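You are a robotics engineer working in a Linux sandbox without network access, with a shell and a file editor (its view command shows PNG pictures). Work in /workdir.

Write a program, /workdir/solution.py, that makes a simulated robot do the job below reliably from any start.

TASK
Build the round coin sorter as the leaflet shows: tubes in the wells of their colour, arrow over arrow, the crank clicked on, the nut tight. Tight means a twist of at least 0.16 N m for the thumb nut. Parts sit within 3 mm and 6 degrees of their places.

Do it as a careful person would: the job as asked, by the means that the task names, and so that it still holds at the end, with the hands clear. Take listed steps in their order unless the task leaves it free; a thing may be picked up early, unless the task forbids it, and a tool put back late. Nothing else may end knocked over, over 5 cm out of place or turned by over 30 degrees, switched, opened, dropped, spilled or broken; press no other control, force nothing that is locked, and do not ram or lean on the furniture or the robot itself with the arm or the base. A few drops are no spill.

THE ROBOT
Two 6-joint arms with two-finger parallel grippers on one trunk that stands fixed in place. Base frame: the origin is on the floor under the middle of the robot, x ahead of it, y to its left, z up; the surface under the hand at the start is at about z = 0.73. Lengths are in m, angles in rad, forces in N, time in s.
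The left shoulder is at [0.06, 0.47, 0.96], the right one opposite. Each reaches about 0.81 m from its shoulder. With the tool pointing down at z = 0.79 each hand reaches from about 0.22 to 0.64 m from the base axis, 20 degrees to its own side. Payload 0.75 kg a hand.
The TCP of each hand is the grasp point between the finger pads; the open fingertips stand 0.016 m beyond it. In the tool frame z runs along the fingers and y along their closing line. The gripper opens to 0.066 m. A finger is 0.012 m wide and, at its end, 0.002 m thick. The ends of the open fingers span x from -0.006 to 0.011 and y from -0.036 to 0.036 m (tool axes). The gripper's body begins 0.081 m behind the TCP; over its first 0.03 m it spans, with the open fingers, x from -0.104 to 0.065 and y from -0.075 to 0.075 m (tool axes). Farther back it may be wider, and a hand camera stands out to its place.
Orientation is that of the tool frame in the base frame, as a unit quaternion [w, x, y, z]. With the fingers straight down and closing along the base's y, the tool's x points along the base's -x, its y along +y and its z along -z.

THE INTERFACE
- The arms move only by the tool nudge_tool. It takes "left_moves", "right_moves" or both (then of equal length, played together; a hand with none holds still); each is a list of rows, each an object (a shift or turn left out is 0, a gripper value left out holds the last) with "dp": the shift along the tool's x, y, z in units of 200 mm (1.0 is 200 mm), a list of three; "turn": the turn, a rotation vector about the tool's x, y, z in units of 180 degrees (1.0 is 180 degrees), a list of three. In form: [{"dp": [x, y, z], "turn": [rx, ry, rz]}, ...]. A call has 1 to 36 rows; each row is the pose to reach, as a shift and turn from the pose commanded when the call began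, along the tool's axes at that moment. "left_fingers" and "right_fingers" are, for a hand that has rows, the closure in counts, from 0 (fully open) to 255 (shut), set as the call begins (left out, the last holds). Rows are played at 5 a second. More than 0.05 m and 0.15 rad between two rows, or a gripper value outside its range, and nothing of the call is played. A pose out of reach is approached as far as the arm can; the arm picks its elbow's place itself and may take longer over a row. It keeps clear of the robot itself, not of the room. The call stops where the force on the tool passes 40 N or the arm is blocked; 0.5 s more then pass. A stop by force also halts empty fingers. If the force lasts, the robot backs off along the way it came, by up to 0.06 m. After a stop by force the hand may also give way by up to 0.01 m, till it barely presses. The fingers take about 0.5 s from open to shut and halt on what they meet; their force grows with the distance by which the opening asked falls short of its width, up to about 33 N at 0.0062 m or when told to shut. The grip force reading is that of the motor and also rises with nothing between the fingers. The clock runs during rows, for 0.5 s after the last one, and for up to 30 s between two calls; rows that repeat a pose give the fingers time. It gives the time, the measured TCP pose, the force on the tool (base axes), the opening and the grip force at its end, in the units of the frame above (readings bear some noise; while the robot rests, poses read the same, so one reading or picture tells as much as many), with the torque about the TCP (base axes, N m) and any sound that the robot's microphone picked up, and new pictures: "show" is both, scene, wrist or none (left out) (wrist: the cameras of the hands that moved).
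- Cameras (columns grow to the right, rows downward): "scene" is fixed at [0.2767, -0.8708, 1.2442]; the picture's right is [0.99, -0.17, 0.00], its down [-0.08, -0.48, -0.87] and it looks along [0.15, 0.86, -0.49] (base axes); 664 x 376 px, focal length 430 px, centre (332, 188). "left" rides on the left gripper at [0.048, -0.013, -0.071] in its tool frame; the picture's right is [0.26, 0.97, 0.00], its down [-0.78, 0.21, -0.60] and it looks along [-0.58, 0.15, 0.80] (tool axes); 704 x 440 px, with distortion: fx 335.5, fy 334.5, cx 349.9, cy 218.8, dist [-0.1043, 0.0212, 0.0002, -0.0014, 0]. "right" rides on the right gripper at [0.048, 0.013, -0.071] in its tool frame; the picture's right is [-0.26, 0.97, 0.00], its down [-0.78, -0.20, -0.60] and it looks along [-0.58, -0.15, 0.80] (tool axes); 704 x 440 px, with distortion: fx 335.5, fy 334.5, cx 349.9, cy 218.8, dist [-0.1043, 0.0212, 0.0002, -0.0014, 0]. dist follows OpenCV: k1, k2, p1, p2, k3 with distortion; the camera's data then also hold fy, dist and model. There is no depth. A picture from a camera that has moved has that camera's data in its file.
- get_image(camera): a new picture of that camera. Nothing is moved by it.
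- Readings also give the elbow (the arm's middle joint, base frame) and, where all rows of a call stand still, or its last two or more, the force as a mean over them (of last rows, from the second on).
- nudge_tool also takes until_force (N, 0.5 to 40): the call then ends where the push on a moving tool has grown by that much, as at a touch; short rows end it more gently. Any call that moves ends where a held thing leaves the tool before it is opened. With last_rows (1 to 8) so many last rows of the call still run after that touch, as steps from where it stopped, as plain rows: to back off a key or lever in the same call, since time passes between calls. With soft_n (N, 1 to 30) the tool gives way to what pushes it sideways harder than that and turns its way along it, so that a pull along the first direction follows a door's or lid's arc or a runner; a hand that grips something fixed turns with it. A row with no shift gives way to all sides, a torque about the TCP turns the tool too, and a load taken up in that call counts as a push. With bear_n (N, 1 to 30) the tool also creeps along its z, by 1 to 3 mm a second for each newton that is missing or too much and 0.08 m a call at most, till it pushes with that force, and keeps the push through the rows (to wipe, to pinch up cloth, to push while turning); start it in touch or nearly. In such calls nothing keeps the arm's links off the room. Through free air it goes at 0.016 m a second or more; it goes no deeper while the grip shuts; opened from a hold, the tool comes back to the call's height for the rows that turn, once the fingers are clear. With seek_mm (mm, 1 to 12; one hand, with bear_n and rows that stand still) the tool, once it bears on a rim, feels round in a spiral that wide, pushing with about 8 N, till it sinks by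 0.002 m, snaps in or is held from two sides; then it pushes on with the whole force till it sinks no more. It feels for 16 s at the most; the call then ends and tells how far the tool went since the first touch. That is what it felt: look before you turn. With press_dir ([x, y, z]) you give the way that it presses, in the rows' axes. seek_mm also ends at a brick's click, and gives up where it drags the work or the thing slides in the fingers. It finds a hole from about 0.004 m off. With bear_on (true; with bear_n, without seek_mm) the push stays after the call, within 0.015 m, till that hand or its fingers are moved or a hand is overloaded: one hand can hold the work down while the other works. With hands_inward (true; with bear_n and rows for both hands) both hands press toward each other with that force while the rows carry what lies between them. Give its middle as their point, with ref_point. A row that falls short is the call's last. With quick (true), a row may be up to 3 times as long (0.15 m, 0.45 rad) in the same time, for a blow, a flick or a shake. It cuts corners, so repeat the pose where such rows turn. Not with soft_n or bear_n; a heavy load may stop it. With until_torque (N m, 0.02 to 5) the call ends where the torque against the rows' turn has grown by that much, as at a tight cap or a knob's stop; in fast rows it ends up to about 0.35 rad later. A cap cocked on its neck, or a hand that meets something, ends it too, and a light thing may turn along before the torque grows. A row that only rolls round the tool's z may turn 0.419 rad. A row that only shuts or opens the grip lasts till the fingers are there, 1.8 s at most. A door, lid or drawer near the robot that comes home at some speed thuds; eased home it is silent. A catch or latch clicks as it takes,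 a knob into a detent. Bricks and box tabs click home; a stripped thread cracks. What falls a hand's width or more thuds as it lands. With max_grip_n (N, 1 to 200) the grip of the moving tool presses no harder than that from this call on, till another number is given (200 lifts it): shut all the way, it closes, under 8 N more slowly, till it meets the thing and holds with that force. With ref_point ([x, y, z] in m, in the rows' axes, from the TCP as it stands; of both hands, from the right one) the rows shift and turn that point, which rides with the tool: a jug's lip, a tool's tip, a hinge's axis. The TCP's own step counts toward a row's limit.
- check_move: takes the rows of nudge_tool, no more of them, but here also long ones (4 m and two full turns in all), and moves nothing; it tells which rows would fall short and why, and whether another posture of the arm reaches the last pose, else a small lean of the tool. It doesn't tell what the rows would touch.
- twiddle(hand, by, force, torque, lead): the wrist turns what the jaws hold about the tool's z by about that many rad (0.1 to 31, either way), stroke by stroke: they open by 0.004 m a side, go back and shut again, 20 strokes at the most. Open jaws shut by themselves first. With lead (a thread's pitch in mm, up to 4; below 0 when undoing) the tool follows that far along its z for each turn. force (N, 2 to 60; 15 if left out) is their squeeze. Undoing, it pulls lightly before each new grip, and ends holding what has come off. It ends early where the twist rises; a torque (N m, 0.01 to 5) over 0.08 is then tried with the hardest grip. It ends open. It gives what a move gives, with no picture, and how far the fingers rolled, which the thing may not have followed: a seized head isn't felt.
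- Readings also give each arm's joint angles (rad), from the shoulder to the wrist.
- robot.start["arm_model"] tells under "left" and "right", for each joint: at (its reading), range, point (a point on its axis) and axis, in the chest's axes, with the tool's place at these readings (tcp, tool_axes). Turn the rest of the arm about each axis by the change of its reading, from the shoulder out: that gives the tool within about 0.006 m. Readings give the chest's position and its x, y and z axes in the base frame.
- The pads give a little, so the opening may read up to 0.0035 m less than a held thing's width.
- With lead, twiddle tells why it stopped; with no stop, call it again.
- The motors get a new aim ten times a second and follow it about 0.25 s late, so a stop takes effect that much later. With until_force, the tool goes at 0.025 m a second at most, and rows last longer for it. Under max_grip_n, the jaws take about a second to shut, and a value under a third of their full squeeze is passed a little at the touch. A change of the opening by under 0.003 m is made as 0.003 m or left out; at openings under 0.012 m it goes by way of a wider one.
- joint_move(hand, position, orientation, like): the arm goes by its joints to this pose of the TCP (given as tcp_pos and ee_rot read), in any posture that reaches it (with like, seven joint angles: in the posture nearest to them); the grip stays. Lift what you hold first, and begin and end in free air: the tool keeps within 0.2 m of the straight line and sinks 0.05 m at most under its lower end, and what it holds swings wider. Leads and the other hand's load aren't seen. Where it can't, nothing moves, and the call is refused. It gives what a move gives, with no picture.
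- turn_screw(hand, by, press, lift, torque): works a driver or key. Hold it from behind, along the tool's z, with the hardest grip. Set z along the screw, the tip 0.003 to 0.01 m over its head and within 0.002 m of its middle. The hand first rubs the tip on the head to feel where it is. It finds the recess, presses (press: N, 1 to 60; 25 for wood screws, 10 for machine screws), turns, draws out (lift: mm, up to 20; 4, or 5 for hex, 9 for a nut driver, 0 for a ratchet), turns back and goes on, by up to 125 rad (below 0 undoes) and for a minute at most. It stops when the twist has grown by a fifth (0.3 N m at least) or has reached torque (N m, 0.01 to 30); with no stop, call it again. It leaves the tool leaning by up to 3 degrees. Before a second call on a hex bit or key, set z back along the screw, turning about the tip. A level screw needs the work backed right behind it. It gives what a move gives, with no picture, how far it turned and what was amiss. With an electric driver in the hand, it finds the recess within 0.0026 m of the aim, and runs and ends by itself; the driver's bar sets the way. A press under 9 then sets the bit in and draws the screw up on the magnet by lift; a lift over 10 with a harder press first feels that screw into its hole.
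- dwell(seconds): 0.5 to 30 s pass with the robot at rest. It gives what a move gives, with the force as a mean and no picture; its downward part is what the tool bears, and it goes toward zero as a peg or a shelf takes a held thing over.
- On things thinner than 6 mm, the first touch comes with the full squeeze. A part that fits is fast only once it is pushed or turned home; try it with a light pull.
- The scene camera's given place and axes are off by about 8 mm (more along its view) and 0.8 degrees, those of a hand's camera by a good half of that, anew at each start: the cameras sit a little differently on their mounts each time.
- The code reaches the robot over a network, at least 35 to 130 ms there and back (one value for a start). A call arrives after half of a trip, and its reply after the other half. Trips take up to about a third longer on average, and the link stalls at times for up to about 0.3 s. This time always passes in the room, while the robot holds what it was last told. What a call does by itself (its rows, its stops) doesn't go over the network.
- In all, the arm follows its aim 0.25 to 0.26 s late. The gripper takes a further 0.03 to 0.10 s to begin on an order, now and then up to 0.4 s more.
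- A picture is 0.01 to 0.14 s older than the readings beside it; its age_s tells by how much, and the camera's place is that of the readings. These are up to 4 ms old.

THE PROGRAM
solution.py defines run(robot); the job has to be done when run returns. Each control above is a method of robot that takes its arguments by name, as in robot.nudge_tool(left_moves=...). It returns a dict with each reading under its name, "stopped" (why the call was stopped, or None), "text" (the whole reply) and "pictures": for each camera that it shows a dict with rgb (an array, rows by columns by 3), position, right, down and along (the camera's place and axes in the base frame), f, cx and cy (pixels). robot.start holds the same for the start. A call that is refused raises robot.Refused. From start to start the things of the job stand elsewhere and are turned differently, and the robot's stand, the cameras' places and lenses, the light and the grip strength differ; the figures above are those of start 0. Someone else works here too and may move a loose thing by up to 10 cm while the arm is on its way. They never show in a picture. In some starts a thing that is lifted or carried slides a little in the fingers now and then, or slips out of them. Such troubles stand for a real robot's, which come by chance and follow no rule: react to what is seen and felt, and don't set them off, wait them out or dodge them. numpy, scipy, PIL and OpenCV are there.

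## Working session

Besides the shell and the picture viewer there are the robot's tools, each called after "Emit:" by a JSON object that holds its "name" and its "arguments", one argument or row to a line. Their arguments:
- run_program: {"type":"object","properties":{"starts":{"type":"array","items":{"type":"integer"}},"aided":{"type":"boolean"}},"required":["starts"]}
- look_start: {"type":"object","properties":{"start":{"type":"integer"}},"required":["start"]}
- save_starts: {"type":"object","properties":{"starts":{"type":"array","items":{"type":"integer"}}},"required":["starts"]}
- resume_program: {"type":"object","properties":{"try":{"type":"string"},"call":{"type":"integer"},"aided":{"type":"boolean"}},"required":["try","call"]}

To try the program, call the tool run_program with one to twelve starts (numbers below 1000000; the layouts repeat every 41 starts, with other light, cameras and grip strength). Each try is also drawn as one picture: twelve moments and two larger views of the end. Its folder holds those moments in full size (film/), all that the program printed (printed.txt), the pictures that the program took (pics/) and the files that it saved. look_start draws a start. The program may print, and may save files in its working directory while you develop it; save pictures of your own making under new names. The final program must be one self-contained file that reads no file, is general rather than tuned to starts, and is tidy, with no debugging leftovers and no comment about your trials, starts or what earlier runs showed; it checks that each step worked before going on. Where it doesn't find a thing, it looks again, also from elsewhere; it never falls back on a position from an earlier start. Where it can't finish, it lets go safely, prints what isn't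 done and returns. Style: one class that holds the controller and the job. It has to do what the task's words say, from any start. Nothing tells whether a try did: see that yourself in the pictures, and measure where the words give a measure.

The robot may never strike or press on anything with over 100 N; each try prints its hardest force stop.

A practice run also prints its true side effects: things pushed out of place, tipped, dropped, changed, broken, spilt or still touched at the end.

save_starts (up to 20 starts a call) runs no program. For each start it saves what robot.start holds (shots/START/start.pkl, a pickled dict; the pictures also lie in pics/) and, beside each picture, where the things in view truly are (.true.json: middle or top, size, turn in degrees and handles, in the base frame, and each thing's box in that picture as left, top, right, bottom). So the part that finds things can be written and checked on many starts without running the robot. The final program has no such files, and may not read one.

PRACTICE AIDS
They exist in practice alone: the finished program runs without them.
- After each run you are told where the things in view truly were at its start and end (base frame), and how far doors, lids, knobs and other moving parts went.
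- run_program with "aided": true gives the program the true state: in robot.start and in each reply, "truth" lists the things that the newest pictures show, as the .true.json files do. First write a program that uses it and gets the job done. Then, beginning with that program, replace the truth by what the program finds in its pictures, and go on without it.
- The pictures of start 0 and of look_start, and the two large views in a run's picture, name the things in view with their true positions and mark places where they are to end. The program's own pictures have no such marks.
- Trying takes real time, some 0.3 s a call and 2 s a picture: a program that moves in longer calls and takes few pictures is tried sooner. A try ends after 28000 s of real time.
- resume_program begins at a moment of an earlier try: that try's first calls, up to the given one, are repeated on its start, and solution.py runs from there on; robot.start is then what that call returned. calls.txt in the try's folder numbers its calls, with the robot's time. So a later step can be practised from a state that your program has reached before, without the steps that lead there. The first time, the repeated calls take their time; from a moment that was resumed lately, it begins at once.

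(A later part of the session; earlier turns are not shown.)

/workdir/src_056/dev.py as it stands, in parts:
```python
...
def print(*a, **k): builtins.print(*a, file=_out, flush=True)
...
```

```bash
cd /workdir && wc -l src/*.py && cat src/d_job.py
```

```text
  285 src/a_geom.py
  256 src/b_vision.py
  143 src/c_arm.py
  907 src/d_job.py
  134 src/dev.py
 1725 total


# ---------------------------------------------------------------- the controller and the job

BASE_TOP = 0.752              # defines the height of the program's own frame
TRAY_FLOOR = BASE_TOP - 18 * MM
PAD = np.array([1.5, 0, 10]) * MM          # the middle of a grip, in tool axes
WIDE_OPEN = 0.066
HOVER = 14 * MM               # how high over its mouth a part is aimed
PLUMB_REACH = 0.562           # how far out from the shoulder the hand can stand plumb on the nut
LOOSE = np.r_[5 * MM, 5 * MM, 1.5 * MM, 0.003, 0.003, 0.2]   # the play of a fit to a standing thing
TUMBLED = np.r_[LOOSE[:3], 0.02, 0.02, 0.2]                  # and to a fallen one
SNUG = 0.12                   # N m: more than a nut that still runs free ever reads
TIGHT = 0.24                  # N m: what the nut needs, the wrist's own friction and a margin

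# The hand's swing from its natural heading, its tilt and lean (degrees), the camera's distance.
FIRST_VIEWS = ((50, 0, 0, 0.24), (0, 28, 0, 0.22), (-50, 0, 0, 0.24), (0, 0, 0, 0.21))
CLOSE_VIEWS = ((15, 8, 18, 0.19), (70, 0, 0, 0.17), (0, 32, 0, 0.16), (-70, 0, 0, 0.17),
               (-15, 8, -18, 0.19))
# Where to look for the base, and for parts (mirrored for the right arm).
BASE_AIMS = ((0.45, 0), (0.45, 0.13), (0.45, -0.13), (0.56, 0), (0.34, 0))
PART_AIMS = ((0.40, 0.26), (0.54, 0.26), (0.40, 0.42), (0.54, 0.42), (0.30, 0.34), (0.42, 0.12),
             (0.42, 0.56), (0.62, 0.34), (0.58, 0.12), (0.56, 0.56), (0.28, 0.14), (0.28, 0.52))


class Slipped(RuntimeError):
    """The held part has left the fingers."""


class CoinSorterBuilder:
    """Controls both arms and builds the sorter. A step that can't be done raises RuntimeError."""

    def __init__(self, robot):
        self.robot = robot
        self.arms = [make_arm(side, robot.start) for side in ('right', 'left')]
        self.poses = {}          # where each thing was last seen
        self.built = ['base']    # what belongs to the sorter so far
        self.base_views = []     # what the arms are calibrated from
        self.base_moves = set()  # the numbers of the views that show the base in a new place
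        self.stand = None        # where the sorter is to stand
        self.clearing = None     # a spot on a tray that is free once the big parts are in
        self.builder = self.arms[1]   # the arm by whose camera the sorter's pose is known
        self.twist = 0.0         # what the nut was last turned with
        self.sounds = []
        self.note(robot.start)

    # ------------------------------------------------------------ moving

    def note(self, reading):
        self.reading = reading
        self.sounds.append(str(reading.get('heard')))
        for arm in self.arms:
            w, *xyz = reading[arm.side + '_ee_rot']
            pose = frame(reading[arm.side + '_tcp_pos'], Rotation.from_quat([*xyz, w]).as_matrix())
            angles = np.array(reading[arm.side + '_joint angles'])[JOINTS] * arm.sense
            arm.joints = solve_joints(arm, forward, pose, angles)
            arm.opening = reading[arm.side + '_opening']

    def tool(self, arm):
        return true_forward(arm, arm.joints)[0]

    def relax(self, arm):
        """Command what just bears the arm's weight: it stops pressing, and its command is known."""
        arm.command = arm.joints + lead(arm, arm.joints, np.zeros(6))
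        pose = forward(arm, arm.command)[0]
        try:
            self.note(self.robot.joint_move(
                hand=arm.side, position=pose[:3, 3].tolist(),
                orientation=np.roll(Rotation.from_matrix(pose[:3, :3]).as_quat(), 1).tolist(),
                like=self.reading[arm.side + '_joint angles']))
        except self.robot.Refused:
            arm.command = arm.joints

    def nudge(self, arm, steps, command, **options):
        """Play steps (shift and turn) that end at this joint command; tells whether all ran."""
        rows = [{'dp': (s[:3] / 0.2).tolist(), 'turn': (s[3:] / np.pi).tolist()} for s in steps]
        self.note(self.robot.nudge_tool(**{arm.side + '_moves': rows}, **options))
        arm.command = command
        lost = 'left the tool' in str(self.reading['stopped'])
        cut_short = self.reading['stopped'] or 'out of reach' in self.reading['text']
        if cut_short:
            self.relax(arm)
        if arm.held and (lost or arm.opening < SHAPES[arm.held].width / 4):
            name, arm.held = arm.held, None
            self.poses[name] = self.tool(arm) @ arm.grip
            raise Slipped(f'the {name} slipped out of the fingers')
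        return not cut_short

    def play(self, arm, commands, opening=None):
        """Pass through a list of joint commands; tells whether the arm got to the last."""
        rows, ahead, options = [arm.command], list(commands)[::-1], {}
        if opening is not None:
            options[arm.side + '_fingers'] = round(max(1 - opening / WIDE_OPEN, 0) * 255)
        while ahead:
            step = step_between(forward(arm, rows[-1])[0], forward(arm, ahead[-1])[0])
            if np.linalg.norm(step[:3]) > 0.047 or np.linalg.norm(step[3:]) > 0.14:
                ahead.append((rows[-1] + ahead[-1]) / 2)
            else:
                rows.append(ahead.pop())
        for first in range(1, len(rows), 36):
            chunk, origin = rows[first:first + 36], inverse(forward(arm, arm.command)[0])
            steps = [step_between(np.eye(4), origin @ forward(arm, row)[0]) for row in chunk]
            if not self.nudge(arm, steps, chunk[-1], **options):
                return False
        return True

    def roll(self, arm, angle, pace, **options):
        """Turn the wrist's last joint alone to this angle, by `pace` a row."""
        whole = angle - arm.command[5]
        angles = np.linspace(0, whole, int(abs(whole) / pace) + 2)
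        steps = [np.r_[np.zeros(5), a] for a in [*angles[1:], whole]]
        return self.nudge(arm, steps, np.r_[arm.command[:5], angle], **options)

    def follow(self, arm, path, free=True, opening=None):
        """Follow a joint path with leading commands; in free air, learn what lead it takes."""
        path, commands = np.vstack([arm.joints, path]), []
        for i, joints in enumerate(path):
            ahead = path[min(i + 3, len(path) - 1)] - path[max(i - 1, 0)]
            arm.direction = np.where(np.abs(ahead) > 0.002, np.sign(ahead), arm.direction)
            commands.append(joints + lead(arm, joints, arm.direction))
        done = self.play(arm, commands + commands[-1:], opening)
        if done and free and np.abs(path[-1] - arm.joints).max() > 0.04:
            self.relax(arm)
            return False
        if done and free:
            miss = 0.25 * np.clip(path[-1] - arm.joints, -0.008, 0.008)
            arm.friction += [miss * (arm.direction > 0), miss * (arm.direction < 0)]
        return done

    def glide(self, arm, goals, speed, free=True, opening=None):
        """Take the tool along straight lines through the goal poses."""
        start, joints, path = self.tool(arm), arm.joints, []
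        for goal in goals:
            step = step_between(start, goal)
            count = int(max(np.linalg.norm(step[:3]) / (0.2 * speed),
                            np.linalg.norm(step[3:]) / 0.1)) + 1
            shares = np.arange(1, count + 1) / count
            for share in shares - 0.1 * np.sin(2 * np.pi * shares):
                pose = within_reach(arm, moved(start, step * share))
                joints = solve_joints(arm, true_forward, pose, joints)
                path.append(joints)
            # Where the short way round would wind the wrist past its stop, it goes the long way.
            for joints, share in zip(path[-count:], shares * (wrap(joints[5]) - joints[5])):
                joints[5] += share
            start = goal
        return self.follow(arm, path, free, opening)

    def fly(self, arm, goal, opening=None):
        """Go to the goal by way of a height at which hand and load clear everything."""
        hang = 20 * MM + (SHAPES[arm.held].grips[0][0][2] if arm.held else 0)
        tops = [pose[2, 3] + form.height for form, pose in self.things(without=[arm.held])]
        height = max([TRAY_FLOOR + 0.092, *tops]) + hang + 12 * MM
        for _ in range(2):
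            route = [raised(pose, height - pose[2, 3]) for pose in (self.tool(arm), goal)
                     if pose[2, 3] < height]
            if self.glide(arm, route + [goal], 0.16, opening=opening):
                return
        raise RuntimeError(f'the {arm.side} arm was stopped on its way')

    def park(self, arm):
        spot = arm.shoulder * [1, 0.85, 0] + [0.27, 0, 1.0]
        if np.linalg.norm(self.tool(arm)[:3, 3] - spot) > 0.04:
            axes = pointing_down(heading(arm, spot), 0)
            self.fly(arm, frame(spot, axes), None if arm.held else WIDE_OPEN)

    def travel(self, arm, goal, opening=None):
        """Get the other arm out of the way and go to the goal."""
        self.park(self.arms[arm is self.arms[0]])
        self.fly(arm, goal, opening)

    def miss(self, arm, goal, point):
        """The shift that would bring the tool's `point` to where the goal has it, and the turn."""
        tool = self.tool(arm)
        return np.r_[carry(goal, point) - carry(tool, point), step_between(tool, goal)[3:]]

    def settle(self, arm, goal, point, tolerance):
        """Correct the command until the tool's `point` is over where the goal has it."""
        for _ in range(8):
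            miss, going = self.miss(arm, goal, point), False
            if np.linalg.norm(miss[:2]) > 4 * MM or np.linalg.norm(miss[3:5]) > 1.5 * DEG:
                going = self.glide(arm, [goal], 0.04)
            elif np.linalg.norm(miss[:2]) > tolerance or abs(miss[5]) > 0.45 * DEG:
                step = 0.8 * wrist_step(arm, point, miss[[0, 1, 5]])
                going = self.play(arm, [arm.command + step] * 2)
            if not going:
                break

    def about_to_sink(self, arm):
        """The arm's command, with the shoulder's friction taken up for a move downward."""
        return arm.command + (arm.joints + lead(arm, arm.joints, SINKING) - arm.command) * SINKING

    def lower(self, arm, goal, point, stride, steer=True):
        """Go down by strides until the tool's `point` is as low as the goal has it, or is held up.

        With `steer`, the wrist keeps it over its place on the way. Returns the height that lacks.
        """
        command, miss = self.about_to_sink(arm), self.miss(arm, goal, point)
        commanded = -miss[2]
        while -miss[2] > 1.2 * MM:
            pushing = self.reading[arm.side + '_contact_force'][2] > 8
            if -miss[2] - commanded > (6 if pushing else 13) * MM:
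                break
            depth = min(-miss[2], stride)
            below = within_reach(arm, raised(true_forward(arm, command)[0], -depth), limit=0.594)
            command = (solve_joints(arm, true_forward, below, command)
                       + steer * 0.8 * wrist_step(arm, point, miss[[0, 1, 5]]))
            ramp = np.linspace(arm.command, command, int(depth / (4 * MM)) + 2)[1:]
            going = self.play(arm, [*ramp, command])
            miss, commanded = self.miss(arm, goal, point), commanded - depth
            if not going:
                break
        return -miss[2]

    def sway_down(self, arm, point, depth):
        """Take the tool's `point` down slowly and in small circles, so that it finds a close fit.

        Only the shoulder goes down: the other joints would push aside what lands on the rim.
        """
        start, whole = self.about_to_sink(arm), -SINKING * depth / point_jacobian(arm, point)[2, 1]
        commands = []
        for share in np.linspace(0, 1, 35)[1:]:
            x, y = polar(2.5 * MM * min(10 * share, 1, 10 - 10 * share), 6 * 360 * share)
            commands.append(start + share * whole + wrist_step(arm, point, [x, y, 0]))
        self.play(arm, commands + commands[-1:])

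    def is_borne(self, arm):
        """Press down lightly; tells whether something holds the tool up."""
        before, resting = self.tool(arm)[2, 3], self.about_to_sink(arm)
        self.play(arm, [resting - SINKING * 9 * MM / point_jacobian(arm, PAD)[2, 1]] * 3)
        sunk = before - self.tool(arm)[2, 3]
        self.relax(arm)
        return sunk < 5 * MM

    def set_fingers(self, arm, opening):
        self.play(arm, [arm.command] * 3, opening)

    def nearer_arm(self, point):
        """The free arm that has the shorter way to the point."""
        return min(self.arms,
                   key=lambda arm: (bool(arm.held), np.linalg.norm(point - arm.shoulder)))

    # ------------------------------------------------------------ looking

    def things(self, names=None, without=()):
        return [(SHAPES[name], self.poses[name])
                for name in (self.poses if names is None else names) if name not in without]

    def look(self, arm):
        picture = self.robot.get_image(camera=arm.side)['pictures'][arm.side]
        joints = solve_joints(arm, forward, camera_pose(picture) @ inverse(arm.mount), arm.joints)
        view = make_view(picture, true_forward(arm, joints)[0], true_mount(arm), arm.opening,
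                         arm.gains, 4 if arm.calibrated else 14)
        view.arm, view.joints = arm, joints
        return view

    def look_at(self, arm, target, distance, swing=0, tilt=0, lean=0):
        """Go where the camera has the target between the open fingers, and take a picture.

        The hand tilts less than asked where that would bring it into line with the forearm.
        """
        eye = arm.mount[:3, 3]
        sight = np.array([10, 0, 16]) * MM - eye
        for tilt in range(tilt, -1, -4):
            axes = pointing_down(heading(arm, target) + swing * DEG, tilt * DEG, lean * DEG)
            pose = frame(target - axes @ (eye + distance * sight / np.linalg.norm(sight)), axes)
            if solve_joints(arm, true_forward, pose, arm.joints)[4] > 0.3:
                break
        self.travel(arm, within_reach(arm, pose, np.asarray(target)), WIDE_OPEN)
        return self.look(arm)

    def is_convincing(self, view, name, found, least_share=0.62):
        """Tell whether a fit shows the named part, loose on the table."""
        form, position = SHAPES[name], found.pose[:3, 3]
        # A pillar is the likeliest to be seen where there is none, so it crowds out only its kind.
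        others = self.things(without=[name] if name in PILLARS else [name, *PILLARS])
        rivals = [Record(painted=form.painted, colour=SHAPES[tube].colour) for tube in TUBES
                  if name in TUBES and 0 < abs(SHAPES[tube].width - form.width) < 5 * MM]
        return (found.share > least_share and found.colour > 0.35
                and -7 * MM < found.step[2] < 4 * MM
                and found.seen > (35 if found.whole > 0.7 else 100)
                and all(colour_match(view, r, found.pose[None]) < found.colour for r in rivals)
< truncated lines 288-609 >
...((x, np.clip(y, least, most), BASE_TOP))

    def pull_sorter(self, tolerance):
        """Slide the sorter to the working spot: by the web between two wells, or by a tube."""
        handle = [name for name in self.built if name == 'base' or name in TUBES][-1]
        for _ in range(0 if 'gauge plate' in self.built else 5):
            base, pose = self.poses['base'], self.poses[handle]
            if np.linalg.norm(self.stand[:2, 3] - base[:2, 3]) < tolerance:
                return
            arm = self.nearer_arm(base[:3, 3])
            if self.check_sorter(self.look_at(arm, base[:3, 3], 0.22), pose[:3, 3]):
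                pose = self.poses[handle]
                goal = self.stand @ inverse(self.poses['base']) @ pose
                grip = self.plan_grip(arm, handle, goal)
                self.travel(arm, raised(pose @ grip, 0.04))
                if self.grasp(arm, SHAPES[handle], pose, grip):
                    self.drag(arm, goal @ grip)
                    shift = self.tool(arm) @ inverse(pose @ grip)
                    self.shift_sorter(upright((*shift[:2, 3], 0), yaw_of(shift)))
                self.release(arm, handle)
            self.find_sorter()

    def drag(self, arm, goal):
        """Slide what the arm grips over the table, making up for the lag that friction brings."""
        start, lag = self.tool(arm), np.zeros(6)
        for share in (0.25, 0.5, 0.75, 1, 1):
            target = moved(start, share * step_between(start, goal))
            self.glide(arm, [moved(target, lag)], 0.04, free=False)
            lag[:2] = np.clip(lag + step_between(self.tool(arm), target), -0.025, 0.025)[:2]
        self.relax(arm)

    # ------------------------------------------------------------ assembling

    def check_grip(self, view):
        """Measure how the held part sits in the fingers."""
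        arm, form = view.arm, HELD_SHAPES[view.arm.held]
        local = Record(**{**vars(view), 'camera': inverse(view.tool) @ view.camera})
        sorter = placed(self.things(self.built), inverse(view.tool))
        spread = np.r_[3 * MM, 1 * MM, 3 * MM, 2 * DEG, 5 * DEG, 3 * DEG]

        def fit_from(grip):
            return fit(local, [(form, grip)], spread, sorter, FAR, PAD)

        found = fit_from(arm.grip)
        if found.share < 0.8:
            spins = np.arange(-15, 16, 2.5) if form.period else [0]
            turns = [frame(PAD, turn([0, pitch * DEG, 0]) @ turn(UP * spin * DEG))
                     for pitch in range(-24, 25, 3) for spin in spins]
            shifts = [frame(np.array([x, y, z]) * 1.5 * MM)
                      for x in range(-6, 7) for y in (-1, 0, 1) for z in range(-10, 11)]
            slides = (np.array(shifts)[:, None] @ turns).reshape(-1, 4, 4) @ frame(-PAD) @ arm.grip
            guesses = best_poses(local, [(form, np.eye(4))], slides, 1.2 * MM, 5, sorter)
            best = max(map(fit_from, guesses), key=lambda f: f.share, default=found)
            found = best if best.share > found.share + 0.1 else found
        if found.share > 0.55:
            arm.grip = found.pose
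        return found

    def look_closely(self, arm, name):
        """The part's pose as the hand sees it from just above; None if it is no longer there."""
        form, pose = SHAPES[name], self.poses[name]
        tool = pose @ self.plan_grip(arm, name, self.seat_of(name))
        self.travel(arm, tool @ frame(UP * -(0.035 + form.height - form.grips[0][0][2])), WIDE_OPEN)
        view, sorter = self.look(arm), self.things(self.built)
        if np.linalg.norm(pose[:2, 3] - self.seat_of(name)[:2, 3]) < 10 * MM:
            # The part is in its place already, but may sit high or askew there.
            found = fit(view, [(form, pose)], np.r_[[3 * MM] * 3, [2 * DEG] * 3], sorter, FAR)
            return found.pose if found.share > 0.45 else None
        found = fit(view, [(form, pose)], LOOSE, sorter, FAR)
        if found.share > 0.72 and found.seen > 60:
            return standing(form, found.pose)
        return self.spot(view, name, pose[:3, 3], 12 * MM)

    def pick(self, arm, name):
        """Take the part and lift it; tells whether it is held."""
        pose = self.look_closely(arm, name)
        if pose is None:
            self.recover(name)
            return False
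        self.poses[name] = pose
        if not self.grasp(arm, SHAPES[name], pose, self.plan_grip(arm, name, self.seat_of(name))):
            self.release(arm, name)
            return False
        arm.held, arm.grip = name, inverse(self.tool(arm)) @ pose
        self.glide(arm, [raised(self.tool(arm), 20 * MM)], 0.03, free=False)
        return True

    def set_down(self, arm, pose):
        """Steer the held part down into this pose from above; returns the height that lacks."""
        entry, foot, goal = SHAPES[arm.held].entry, arm.grip[:3, 3], pose @ inverse(arm.grip)
        above = raised(goal, entry + 1.5 * MM)
        if arm.held in TUBES:
            sinking = point_jacobian(arm, foot)[:3] @ SINKING
            above = frame(sinking / sinking[2] * 3 * MM) @ raised(goal, entry)
        self.settle(arm, raised(goal, entry + HOVER), foot, 3 * MM)
        if self.lower(arm, above, foot, 4 * MM) > 5 * MM:
            return -self.miss(arm, goal, foot)[2]
        self.settle(arm, above, foot, 0.9 * MM)
        if arm.held in TUBES:
            self.sway_down(arm, foot, 6.5 * MM - self.miss(arm, above, foot)[2])
        return self.lower(arm, goal, foot, 5 * MM, steer=False)

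    def insert(self, arm, name):
        """Bring the held part over its place, aim it by the camera and lower it home."""
        form, hidden = SHAPES[name], False

        def hovering():
            return raised(self.seat_of(name), form.entry + HOVER) @ inverse(arm.grip)

        def sorter_is_there():
            view = self.look(arm)
            self.check_grip(view)
            mouth = self.seat_of(name)[:3, 3] + UP * form.entry
            return self.check_sorter(view, mouth, [(form, view.tool @ arm.grip)])

        for attempt in range(10):
            self.travel(arm, hovering())
            if not sorter_is_there() and not hidden:
                hidden = self.find_sorter() < 4 * MM
                if stretch(arm, hovering()) > REACH:
                    self.pull_sorter(12 * MM)
                continue
            home = self.set_down(arm, self.seat_of(name)) < min(3.5 + 0.7 * attempt, 7) * MM
            if home and (sorter_is_there() or self.is_borne(arm)):
                self.poses[name] = self.tool(arm) @ arm.grip
                return
            hidden = False
            self.glide(arm, [hovering()], 0.03, free=False)
        raise RuntimeError(f'the {name} does not go into its place')

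    def click_on(self, arm):
        """Push the held crank straight down, harder and harder; tells whether it snapped on."""
        give = true_forward(arm, arm.joints)[1][2] / STIFFNESS
        resting, before = arm.joints + lead(arm, arm.joints, SINKING), len(self.sounds)
        snapped = False
        for force in np.arange(8, 34, 3):
            played = self.play(arm, [resting - give * force] * 3)
            snapped = any('snap' in sound or 'click' in sound for sound in self.sounds[before:])
            if snapped or not played:
                break
        self.play(arm, [resting] * 2)
        return snapped

    def tighten(self, arm):
        """Turn the held nut on by small steps and return the twist that it takes.

        Only a few steps follow once it resists: the fingers would wring themselves off it.
        """
        twists = [0, 0]
        while (arm.command[5] < ROLL_LIMIT and min(twists[-2:]) < TIGHT and len(twists) < 16
               and sum(twist > SNUG for twist in twists) < 4):
            self.roll(arm, arm.command[5] + 0.04, 0.1)
            twists.append(self.reading[arm.side + '_wrist_torque'][2])
        return min(twists[-2:])

    def grip_nut(self, arm):
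        """Wind the wrist back and take the nut, plumb over it; tells whether it is held."""
        form = SHAPES['thumb nut']
        self.roll(arm, -ROLL_LIMIT, 0.4)
        tool, spot = self.tool(arm), carry(self.seat_of('thumb nut'), [0, 0, 11 * MM])
        yaw = np.arctan2(-tool[0, 1], tool[1, 1])
        plumb = within_reach(arm, frame(spot, pointing_down(yaw, 0)))
        if abs(tool[2, 3] - spot[2]) > 2.5 * MM:
            self.glide(arm, [plumb], 0.03)
        self.settle(arm, plumb, PAD * UP, 1.2 * MM)
        self.set_fingers(arm, 0)
        return abs(arm.opening - form.width) < 4 * MM

    def screw_on(self):
        """Run the nut down with the wrist, stroke by stroke; tells whether it is then tight."""
        form, self.twist = SHAPES['thumb nut'], 0.0
        spot = self.seat_of('thumb nut')[:3, 3]
        arm = self.nearer_arm(spot)
        if not self.check_sorter(self.look_at(arm, spot, 0.16), spot):
            self.find_sorter()
            return False
        spot = self.seat_of('thumb nut')[:3, 3] + UP * 45 * MM
        self.travel(arm, frame(spot, pointing_down(heading(arm, spot), 0)), form.width + form.slack)
        for _ in range(12):
            if self.twist >= TIGHT or not self.grip_nut(arm):
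                break
            if self.twist > SNUG or not self.roll(arm, ROLL_LIMIT - 0.4, 0.2, until_torque=0.1):
                self.twist = self.tighten(arm)
            self.set_fingers(arm, form.width + form.slack)
        self.release(arm, 'thumb nut')
        self.builder = arm
        return self.twist >= TIGHT

    def inspect(self, arm, name, depth=0.0):
        """Tell by looking whether the part sits in its place; None if it isn't there at all."""
        form, verdict = SHAPES[name], None
        spread = np.r_[1 * MM, 1 * MM, 2 * MM, 1 * DEG, 1 * DEG, 5 * DEG]
        for swing in (0, 50, -50):
            top = carry(self.seat_of(name), UP * form.height)
            view = self.look_at(arm, top, 0.21, swing, tilt=8)
            if not self.check_sorter(view, top, [(form, self.seat_of(name))]):
                self.poses[name] = self.seat_of(name)
                self.find_sorter([name])
                continue
            place, sorter = raised(self.seat_of(name), -depth), self.things(self.built, [name])
            guesses = [raised(place, height) @ upright((0, 0, 0), yaw * DEG)
                       for height in np.arange(0, form.entry + 4 * MM, 4 * MM)
                       for yaw in ((0, 10, 20) if name == 'thumb nut' else (0,))]
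            fits = [fit(view, [(form, guess)], spread, sorter) for guess in guesses]
            for found in fits:
                found.seated = np.linalg.norm(found.pose[:3, 3] - place[:3, 3]) < 2.6 * MM
            found = max(fits, key=lambda f: f.share + 0.08 * f.seated)
            if found.share > 0.5:
                self.poses[name], verdict = found.pose, found.seated
            if verdict:
                break
        return verdict

    def take_over(self, arm, name):
        """Let the arm see the sorter from where it will hold the part, which may hide it then."""
        mouth = raised(self.seat_of(name), SHAPES[name].entry)
        self.travel(arm, raised(mouth, 30 * MM) @ self.plan_grip(arm, name, self.seat_of(name)))
        if self.check_sorter(self.look(arm), mouth[:3, 3]):
            self.builder = arm
        else:
            self.find_sorter()

    def fit_part(self, name):
        """One attempt to take the part and put it in; tells whether it then sits in its place."""
        self.pull_sorter(30 * MM)
        arm = self.nearer_arm(self.poses[name][:3, 3])
        if arm is not self.builder:
            self.take_over(arm, name)
        try:
            if not self.pick(arm, name):
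                return False
            self.insert(arm, name)
            clicked = name == 'crank' and self.click_on(arm)
        except Slipped:
            if np.linalg.norm((self.poses[name] - self.seat_of(name))[:2, 3]) > 12 * MM:
                self.recover(name)
                return False
            # It was over its place, so it may have dropped in.
            self.poses[name], clicked = self.seat_of(name), False
        self.release(arm, name)
        seated = self.inspect(arm, name)
        # A crank that has clicked and a nut on its thread would lift what is under them: they stay.
        return {'crank': clicked, 'thumb nut': seated is not None}.get(name, seated)

    def mount(self, name):
        if name not in self.poses:
            self.recover(name)
        for _ in range(6):
            if self.fit_part(name):
                self.built.append(name)
                return
        raise RuntimeError(f'the {name} could not be put in')

    def prepare(self):
        right, left = self.arms
        for arm in self.arms:
            self.relax(arm)
        self.calibrate(FIRST_VIEWS)
        self.survey(left, [*TUBES, *PILLARS, 'coin wheel'])
        self.survey(right, ['gauge plate', 'hopper ring', 'crank', 'collar', 'thumb nut'])
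        pillars = sorted((self.poses.pop(name) for name in PILLARS if name in self.poses),
                         key=lambda pose: np.linalg.norm(pose[:3, 3] - left.shoulder))
        self.poses.update(zip(PILLARS, pillars))
        self.stand = self.working_spot()
        big = [self.poses[name] for name in ('gauge plate', 'hopper ring') if name in self.poses]
        self.clearing = np.mean(big or [self.stand], axis=0)[:2, 3]
        self.pull_sorter(12 * MM)
        self.calibrate(CLOSE_VIEWS)

    def build(self):
        self.prepare()
        for name in PARTS:
            self.mount(name)
        if not any(self.screw_on() for _ in range(3)):
            raise RuntimeError('the thumb nut did not come tight')
        if not self.inspect(self.builder, 'thumb nut', THREAD):
            raise RuntimeError('the thumb nut is tight, but was not seen down on the collar')

    def withdraw(self, arm):
        """Put back what the arm still holds, let go, and take the hand clear."""
        name = arm.held
        if name:
            above = raised(self.poses[name], SHAPES[name].entry + HOVER)
            self.travel(arm, above @ inverse(arm.grip))
            self.set_down(arm, self.poses[name])
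            self.release(arm, name)
        self.park(arm)

    def run(self):
        try:
            self.build()
        except (RuntimeError, self.robot.Refused) as error:
            missing = [name for name in PARTS if name not in self.built]
            print(f'Not done: {error}. Parts not in place: {", ".join(missing) or "none"}.')
        else:
            print(f'The coin sorter is built, and its nut is tight at {self.twist:.2f} N m.')
        for arm in sorted(self.arms, key=lambda arm: not arm.held):
            try:
                self.withdraw(arm)
            except (RuntimeError, self.robot.Refused) as error:
                print(f'The {arm.side} hand is not clear: {error}.')


def run(robot):
    CoinSorterBuilder(robot).run()
```

```bash
cd /workdir && sed -n 286,612p src/d_job.py
```

```text
        form = SHAPES[name]
        yaws = np.arange(-30, 31, 5) * DEG + (yaw_of(self.poses[name]) if name in self.poses else 0)
        for found in sightings(view, form, centre, radius, yaws, LOOSE,
                               count=6 if name in PILLARS else 3):
            if self.is_convincing(view, name, found):
                return standing(form, found.pose)
        return None

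    def recognise(self, view, name, centre, radius):
        """The best fit of the named part near the centre, however it is turned or has fallen."""
        fits = []
        for form in [SHAPES[name], *FALLEN_SHAPES.get(name, ())]:
            yaws = np.arange(-0.5, 0.5, 7.5 * DEG / max(form.period, 1)) * form.period
            spread = LOOSE if form is SHAPES[name] else TUMBLED
            for found in sightings(view, form, centre, radius, yaws, spread, count=6):
                # A nut on its side shows few edges, and wood has nearly its colour.
                least = 0.95 - contrast(view, form, found) if name == 'thumb nut' else 0.62
                if (self.is_convincing(view, name, found, least)
                        and clearance(found.pose[None, :3, 3], self.things(self.built)) > 0):
                    fits.append(Record(form=form, **vars(found)))
        return max(fits, key=merit, default=None)

    def confirm(self, name, form, pose):
        """Recognise the part anew, from nearly across its axis: that shows best how it lies."""
        middle = carry(pose, form.edges[:, :3].mean(0))
        arm = self.nearer_arm(middle)
        across = wrap(np.arctan2(pose[1, 2], pose[0, 2]) + 70 * DEG - heading(arm, middle), np.pi)
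        view = self.look_at(arm, middle, 0.26, across / DEG if abs(pose[2, 2]) < 0.5 else 0)
        return self.recognise(view, name, np.r_[pose[:2, 3], TRAY_FLOOR], 27 * MM)

    def survey(self, arm, names):
        """Look over the arm's side of the table until the named parts are found."""
        for x, y in PART_AIMS:
            if all(name in self.poses for name in names):
                return
            aim = np.array([x, y * np.sign(arm.shoulder[1]), TRAY_FLOOR])
            view = self.look_at(arm, aim, 0.33)
            for name in names:
                if name not in self.poses:
                    pose = self.spot(view, name, aim, 0.21)
                    if pose is not None:
                        self.poses[name] = pose

    def search(self, name, last):
        """Look for a missing part: first near where it was, then all over the table, twice."""
        aims = [(x, y * side) for x, y in PART_AIMS for side in (-1, 1)]
        for swing in (0, 60):
            for aim in [last, *sorted(aims, key=lambda aim: np.linalg.norm(aim - last))]:
                aim = np.r_[aim, TRAY_FLOOR]
                view = self.look_at(self.nearer_arm(aim), aim, 0.3, swing)
                found = self.recognise(view, name, aim, 0.13)
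                if found and name in FALLEN_SHAPES:
                    found = self.confirm(name, found.form, found.pose)
                if found:
                    return found
        raise RuntimeError(f'the {name} was not found')

    # ------------------------------------------------------------ calibration

    def sight_base(self, view, centre, radius, yaws):
        """Find the bare base in a view whose camera pose is only roughly known, and keep it."""
        form, spread = SHAPES['base'], np.r_[[0.02] * 3, 0.08, 0.08, 0.2]
        for height in (0, 0.02, -0.02):
            for found in sightings(view, form, centre + UP * height, radius, yaws, spread):
                if found.share < 0.4:
                    continue
                found = fit(view, [(form, found.pose)], spread)
                # The gauge plate has the same ring of holes.
                rival = fit(view, [(SHAPES['gauge plate'], raised(found.pose, -4 * MM))], spread)
                if found.share > max(0.7, rival.share) and found.seen > 250:
                    self.base_views.append(Record(arm=view.arm, joints=view.joints,
                                                  base=inverse(view.camera) @ found.pose))
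                    return found.pose
        return None

    def fit_calibration(self, moves):
        """Find the errors of both arms and the base's places with which its views agree best.

        `moves` holds the numbers of the views that show the base in a new place.
        """
        def seen_base(view, calibration):
            return (true_forward(view.arm, view.joints, calibration)[0]
                    @ true_mount(view.arm, calibration) @ view.base)

        def misfits(x):
            rows = []
            for number, view in enumerate(self.base_views):
                bx, by, yaw = x[38:].reshape(-1, 3)[sum(move <= number for move in moves) - 1]
                seen = seen_base(view, x[:19] if view.arm is self.arms[0] else x[19:38])
                rows.append(step_between(upright((bx, by, BASE_TOP), yaw), seen) / VIEW_SPREAD)
            return np.concatenate([*rows, x[:38] / np.tile(CALIBRATION_SPREAD, 2)])

        guess = [arm.calibration for arm in self.arms]
        for view in (self.base_views[move] for move in sorted(moves)):
            pose = seen_base(view, view.arm.calibration)
            guess.append([*pose[:2, 3], yaw_of(pose)])
        return least_squares(misfits, np.concatenate(guess), method='lm', x_scale=0.01, ftol=1e-4)

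    def solve_calibration(self):
        """Calibrate the arms from the views of the base; tells whether these agree.

        Someone may have moved the base between two of them.
        """
        best, count = self.fit_calibration(self.base_moves), len(self.base_views)
        if np.abs(best.fun).max() > 6:
            fits = {move: self.fit_calibration(self.base_moves | {move})
                    for move in range(max(count - 4, 0), count)}
            move = min(fits, key=lambda move: fits[move].cost)
            if fits[move].cost < best.cost / 3:
                self.base_moves.add(move)
                best = fits[move]
        self.arms[0].calibration, self.arms[1].calibration = best.x[:19], best.x[19:38]
        self.poses['base'] = upright((*best.x[-3:-1], BASE_TOP), best.x[-1])
        return np.abs(best.fun).max() < 20

    def find_base(self, arm):
        known = [self.poses['base'][:2, 3]] if 'base' in self.poses else []
        for yaws in (np.arange(-30, 31, 5), np.arange(-180, 180, 5)):
            for aim in [*known, *BASE_AIMS]:
                aim = np.r_[aim, BASE_TOP]
                view = self.look_at(arm, aim, 0.3, tilt=5)
                pose = self.sight_base(view, aim, 0.15, yaws * DEG)
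                if pose is not None:
                    grey = np.median(sample(view.image, pixels(view, carry(
                        inverse(view.camera) @ pose, SHAPES['base'].painted))), axis=0)
                    gains = arm.gains * SHAPES['base'].colour / grey
                    arm.gains = gains / gains.mean()
                    return
        raise RuntimeError('the base was not found')

    def circle_base(self, arm, views):
        """Look at the base from several sides, each aimed by what the others have taught."""
        self.find_base(arm)
        for swing, tilt, lean, distance in views:
            self.solve_calibration()
            base = self.poses['base']
            view = self.look_at(arm, base[:3, 3], distance, swing, tilt, lean)
            yaws = yaw_of(base) + np.arange(-8, 9, 2) * DEG
            if self.sight_base(view, base[:3, 3], 0.035, yaws) is None:
                self.base_moves.add(len(self.base_views))
                self.find_base(arm)
        arm.calibrated = True
        return self.solve_calibration()

    def calibrate(self, views):
        """Calibrate both arms on the base; begin anew if its views don't agree."""
        for _ in range(3):
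            self.base_moves.add(len(self.base_views))
            if all(self.circle_base(arm, views) for arm in self.arms):
                return
            self.base_views, self.base_moves = [], set()
            for arm in self.arms:
                arm.calibration, arm.calibrated = np.zeros(19), False
        raise RuntimeError('the views of the base do not agree')

    # ------------------------------------------------------------ gripping

    def plan_grip(self, arm, name, goal):
        """The tool's pose in the part's axes that best suits both where it is and its goal."""
        form = SHAPES[name]
        options = [(frame(point, pointing_down(yaw, tilt * DEG)) @ frame(-PAD), yaw, tilt)
                   for point, yaw in form.grips for tilt in range(0, 41, 4)]
        grips = np.array([option[0] for option in options])
        cost = np.array([float(option[2]) for option in options])
        for pose, play in ((self.poses[name], 12 * MM), (goal, 4 * MM)):
            tools = pose @ grips
            swing = [wrap(yaw_of(pose) + yaw - heading(arm, pose[:3, 3])) for _, yaw, _ in options]
            cost += 5 * np.square(swing) + 1000 * (np.abs(swing) > 130 * DEG)
            excess = np.array([stretch(arm, raised(tool, 20 * MM)) for tool in tools]) - REACH
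            cost += 10 * np.maximum(excess / MM + 4, 0)
            points = (hand_points(form.width + play) @ tools[:, :3, :3].transpose(0, 2, 1)
                      + tools[:, None, :3, 3])
            near = [(f, at) for f, at in self.things(without=[name])
                    if np.linalg.norm(at[:2, 3] - pose[:2, 3]) < 0.2]
            gap = clearance(points, near) / MM
            cost += 2 * np.maximum(4 - gap, 0) + 12 * np.maximum(1 - gap, 0)
        return grips[cost.argmin()]

    def grasp(self, arm, form, pose, grip):
        """Come down on a part with the tool at `grip` in its axes, and shut the fingers on it."""
        tool = pose @ grip
        above = max(pose[2, 3] + form.solids[0].high - carry(tool, PAD)[2], 0) + 16 * MM
        self.glide(arm, [raised(tool, above)], 0.08, opening=min(form.width + 12 * MM, WIDE_OPEN))
        self.settle(arm, raised(tool, above), PAD, 1.5 * MM)
        if self.lower(arm, tool, PAD, 15 * MM) > 4 * MM:
            return False
        self.settle(arm, tool, PAD, 1 * MM)
        self.set_fingers(arm, 0)
        return abs(arm.opening - form.width) < 5 * MM

    def release(self, arm, name):
        """Open the fingers a little and draw them up off the part."""
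        arm.held = None
        self.set_fingers(arm, SHAPES[name].width + SHAPES[name].slack)
        self.glide(arm, [raised(self.tool(arm), 35 * MM)], 0.05)

    # ------------------------------------------------------------ lost parts

    def has_room(self, arm, tool, opening):
        """Tell whether the hand can be at this pose, however tilted, without touching anything."""
        local = np.vstack([hand_points(opening), REAR_POINTS])
        points, behind = carry(tool, local), 6 * MM - local[:, 2]
        if ((points[:, 2] - TRAY_FLOOR < np.minimum(0.15 * behind, 13 * MM)).any()
                or tool[0, 2] < -0.25 or stretch(arm, tool) > REACH
                or clearance(points, self.things()) < 3 * MM
                or clearance(points[behind > 50 * MM], self.things(self.built)) < 40 * MM):
            return False
        joints = solve_joints(arm, true_forward, tool, arm.joints)
        return abs(joints[3]) < 1.7 and 0.35 < joints[4] < 2 and abs(wrap(joints[5])) < ROLL_LIMIT

    def plan_turn(self, arm, form, pose):
        """A grip on a fallen part, and the most upright pose in which it can set the part down."""
        start = upright((*pose[:2, 3], TRAY_FLOOR)) @ on_floor(form.edges, pose[:3, :3])
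        opening, options = form.width + 12 * MM, []
        for spin in np.arange(0, 2 * np.pi - 0.1, form.period):
            spun = upright((0, 0, 0), spin)
            grips = [spun @ frame(point, pointing_down(yaw, tilt * DEG)) @ frame(-PAD - UP * 2 * MM)
                     for point, yaw in form.grips for tilt in range(-180, 180, 4)]
            grips = [grip for grip in grips if self.has_room(arm, start @ grip, opening)]
            for roll in range(-180, 180, 4):
                end = on_floor(form.edges, turn([0, roll * DEG, 0])) @ inverse(spun)
                for grip in grips:
                    tilts = np.arccos([-(at @ grip)[2, 2] for at in (start, end)])
                    if tilts[1] < 65 * DEG:
                        options.append((abs(roll) + tilts.max(), grip, end))
        outward = self.clearing + [0, 0.06 * np.sign(self.clearing[1])]
        for _, grip, end in sorted(options, key=lambda option: option[0]):
            for spot in (outward, self.clearing, pose[:2, 3]):
                # The part is rolled about the table's x or nearly, so that the hand tilts sideways.
                for yaw in (-90, 90, -120, 60, -60, 120):
                    goal = upright((*spot, TRAY_FLOOR), yaw * DEG) @ end
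                    if (self.has_room(arm, goal @ grip, opening)
                            and clearance(carry(goal, form.edges[:, :3]), self.things()) > 15 * MM):
                        return grip, goal
        raise RuntimeError('a fallen part lies where the hand has no room')

    def turn_over(self, form, pose):
        """Roll a fallen part toward upright by tilting the hand; returns where it then lies."""
        arm = self.nearer_arm(pose[:3, 3])
        grip, goal = self.plan_turn(arm, form, pose)
        self.travel(arm, pose @ grip @ frame(UP * -45 * MM), WIDE_OPEN)
        # The arm's errors change with its posture, so the tilted hand takes its own look.
        floor, spread = pose @ inverse(form.rest), np.r_[[5 * MM] * 3, TUMBLED[3:]]
        yaws = yaw_of(floor) + np.arange(-12, 13, 4) * DEG
        fits = sightings(self.look(arm), form, floor[:3, 3], 24 * MM, yaws, spread)
        if fits and fits[0].share > 0.45:
            pose = fits[0].pose
        if self.grasp(arm, form, pose, grip):
            pose, grip = goal, inverse(pose) @ self.tool(arm)
            self.glide(arm, [raised(self.tool(arm), 20 * MM)], 0.03, free=False)
            self.travel(arm, raised(goal @ grip, 25 * MM))
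            self.lower(arm, raised(goal @ grip, -5 * MM), PAD, 6 * MM, steer=False)
            self.relax(arm)
        self.set_fingers(arm, form.width + form.slack)
        self.glide(arm, [self.tool(arm) @ frame(UP * -45 * MM)], 0.04)
        return pose

    def recover(self, name):
        """Find a missing part, and stand it up if it has fallen over."""
        pose = self.poses.pop(name, self.poses['base'])
        for _ in range(7):
            found = self.search(name, pose[:2, 3])
            if found.form is SHAPES[name]:
                self.poses[name] = standing(found.form, found.pose)
                return
            pose = self.turn_over(found.form, found.pose)
        raise RuntimeError(f'the {name} has fallen over and could not be stood up')

    # ------------------------------------------------------------ the sorter's stand

    def seat_of(self, name):
        anchor = 'gauge plate' if 'gauge plate' in self.built else 'base'
        return self.poses[anchor] @ inverse(SHAPES[anchor].seat) @ SHAPES[name].seat

    def shift_sorter(self, shift):
        for name in self.built:
            self.poses[name] = shift @ self.poses[name]

    def check_sorter(self, view, pivot, others=()):
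        """Update the sorter's pose, most exactly at the pivot; tells whether it is there."""
        spread = np.r_[2 * MM, 2 * MM, 0.7 * MM, 0.002, 0.002, 0.02]
        covered = TUBES if len(self.built) > len(TUBES) + len(PILLARS) else ()
        for reaches in (NEAR, (14, *FAR)):
            found = fit(view, self.things(self.built, covered), spread,
                        [*others, *self.things(covered)], reaches, pivot)
            if found.share > 0.45:
                break
        if found.seen > 60 and found.share > 0.45:
            self.shift_sorter(upright(pivot + found.step[:3], found.step[5]) @ frame(-pivot))
        return found.share > 0.38

    def find_sorter(self, newest=()):
        """Look for the sorter with a free arm; returns how far it is from where it was."""
        base = self.poses['base']
        riders = placed(self.things([*self.built[1:], *newest]), inverse(base))
        yaws = yaw_of(base) + np.arange(-40, 41, 5) * DEG
        for aim in [base[:2, 3], *BASE_AIMS]:
            aim = np.r_[aim, BASE_TOP]
            arm = self.nearer_arm(aim)
            view = self.look_at(arm, aim, 0.33)
            for found in sightings(view, SHAPES['base'], aim, 0.13, yaws, LOOSE, riders):
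                if found.share > 0.42 and found.seen > 150 and abs(found.step[2]) < 7 * MM:
                    self.shift_sorter(standing(SHAPES['base'], found.pose) @ inverse(base))
                    return np.linalg.norm(found.pose[:2, 3] - base[:2, 3])
        raise RuntimeError('the sorter was not found')

    def working_spot(self):
        """Where on the free table between the parts both arms reach the base, one of them plumb."""
        base, shoulder = self.poses['base'][:3, 3], self.arms[1].shoulder
        discs = np.array([[*carry(pose, [*solid.centre, 0])[:2], solid.radius]
                          for form, pose in self.things(without=['base']) for solid in form.solids])
        x = min(base[0], (discs[:, 0] - discs[:, 2]).min() + 0.095)
        on_left = discs[:, 1] > base[1]
        most = max(base[1], (discs[:, 1] - discs[:, 2])[on_left].min(initial=1) - 0.13)
        least = min(base[1], (discs[:, 1] + discs[:, 2])[~on_left].max(initial=-1) + 0.125)
        plumb = shoulder[1] - np.sqrt(PLUMB_REACH ** 2 - (x - shoulder[0]) ** 2)
        y = max(plumb, 0.015) if most > min(plumb, -least) else -plumb
        return upright((x, np.clip(y, least, most), BASE_TOP))

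    def pull_sorter(self, tolerance):
        """Slide the sorter to the working spot: by the web between two wells, or by a tube."""
        handle = [name for name in self.built if name == 'base' or name in TUBES][-1]
        for _ in range(0 if 'gauge plate' in self.built else 5):
            base, pose = self.poses['base'], self.poses[handle]
            if np.linalg.norm(self.stand[:2, 3] - base[:2, 3]) < tolerance:
                return
            arm = self.nearer_arm(base[:3, 3])
```

```bash
cd /workdir && cut -c1-230 runs/056_start23/calls.txt | sed -n 320,420p
```

```text
320 569.9 s nudge_tool
321 575.3 s nudge_tool
322 575.5 s get_image
323 576.9 s nudge_tool
324 578.1 s nudge_tool
325 579.3 s nudge_tool
326 580.6 s nudge_tool
327 581.6 s nudge_tool
328 581.7 s get_image
329 584.2 s nudge_tool
330 586.0 s nudge_tool
331 588.1 s nudge_tool
332 588.2 s get_image
333 592.4 s nudge_tool
334 592.5 s get_image
335 594.2 s nudge_tool
336 595.2 s nudge_tool
337 596.3 s nudge_tool
338 597.7 s nudge_tool
339 598.7 s nudge_tool
340 600.1 s nudge_tool
341 602.0 s nudge_tool
342 606.4 s nudge_tool
343 606.5 s get_image
344 608.2 s nudge_tool
345 609.4 s nudge_tool
346 610.6 s nudge_tool
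347 611.6 s nudge_tool
348 612.7 s nudge_tool
349 613.7 s nudge_tool
350 614.9 s nudge_tool
351 616.1 s nudge_tool
352 617.4 s nudge_tool
353 617.5 s get_image
354 619.5 s nudge_tool
355 621.4 s nudge_tool
356 623.2 s nudge_tool
357 623.3 s get_image
358 626.9 s nudge_tool
359 627.0 s get_image
360 632.6 s nudge_tool
361 632.7 s get_image
362 636.0 s nudge_tool
363 636.2 s get_image
364 638.0 s nudge_tool
365 638.1 s get_image
366 639.8 s nudge_tool
367 640.1 s get_image
368 642.2 s nudge_tool
369 642.3 s get_image
370 645.2 s nudge_tool
371 648.2 s nudge_tool
372 648.4 s get_image
373 651.5 s nudge_tool
374 653.5 s nudge_tool
375 653.6 s get_image
376 655.7 s nudge_tool
377 658.6 s nudge_tool
378 658.7 s get_image
379 661.6 s nudge_tool
380 663.7 s nudge_tool
381 663.8 s get_image
382 667.7 s nudge_tool
383 667.8 s get_image
384 670.0 s nudge_tool
385 670.1 s get_image
386 672.6 s nudge_tool
387 674.6 s nudge_tool
388 674.8 s get_image
389 676.9 s nudge_tool
390 678.3 s nudge_tool
391 678.4 s get_image
392 680.2 s nudge_tool
393 683.6 s nudge_tool
394 683.7 s get_image
395 687.7 s nudge_tool
396 687.8 s get_image
397 690.9 s nudge_tool
398 691.0 s get_image
399 693.6 s nudge_tool
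400 695.8 s nudge_tool
401 696.0 s get_image
402 699.1 s nudge_tool
403 699.2 s get_image
404 701.2 s nudge_tool
405 701.5 s get_image
406 704.5 s nudge_tool
407 706.1 s nudge_tool
408 706.2 s get_image
409 707.9 s nudge_tool
410 710.2 s nudge_tool
411 710.3 s get_image
412 712.6 s nudge_tool
413 715.2 s nudge_tool
414 715.4 s get_image
415 717.3 s nudge_tool
416 717.4 s get_image
417 719.8 s nudge_tool
418 722.4 s nudge_tool
419 722.5 s get_image
420 725.3 s nudge_tool
```

```bash
cd /workdir && ls runs/056_start23/pics | grep png | awk -F_ '$1>=300 && $1<=385' | tr '\n' ' ' && python3 - <<'E'
from PIL import Image, ImageDraw
import glob,os
fs=[f for f in sorted(glob.glob('runs/056_start23/pics/*.png')) if 328<=int(os.path.basename(f)[:3])<=363]
print(fs)
W,H=704,440
m=Image.new('RGB',(W*3,H*3))
for i,f in enumerate(fs[:9]):
    im=Image.open(f).convert('RGB'); ImageDraw.Draw(im).text((5,5),os.path.basename(f),fill=(255,0,0))
    m.paste(im,((i%3)*W,(i//3)*H))
m.save('v/m23.png')
E
```

```text
303_left.png 305_left.png 315_left.png 324_left.png 328_left.png 331_left.png 338_left.png 347_left.png 351_left.png 354_left.png 366_left.png 372_left.png 377_left.png 379_left.png ['runs/056_start23/pics/328_left.png', 'runs/056_start23/pics/331_left.png', 'runs/056_start23/pics/338_left.png', 'runs/056_start23/pics/347_left.png', 'runs/056_start23/pics/351_left.png', 'runs/056_start23/pics/354_left.png']
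```

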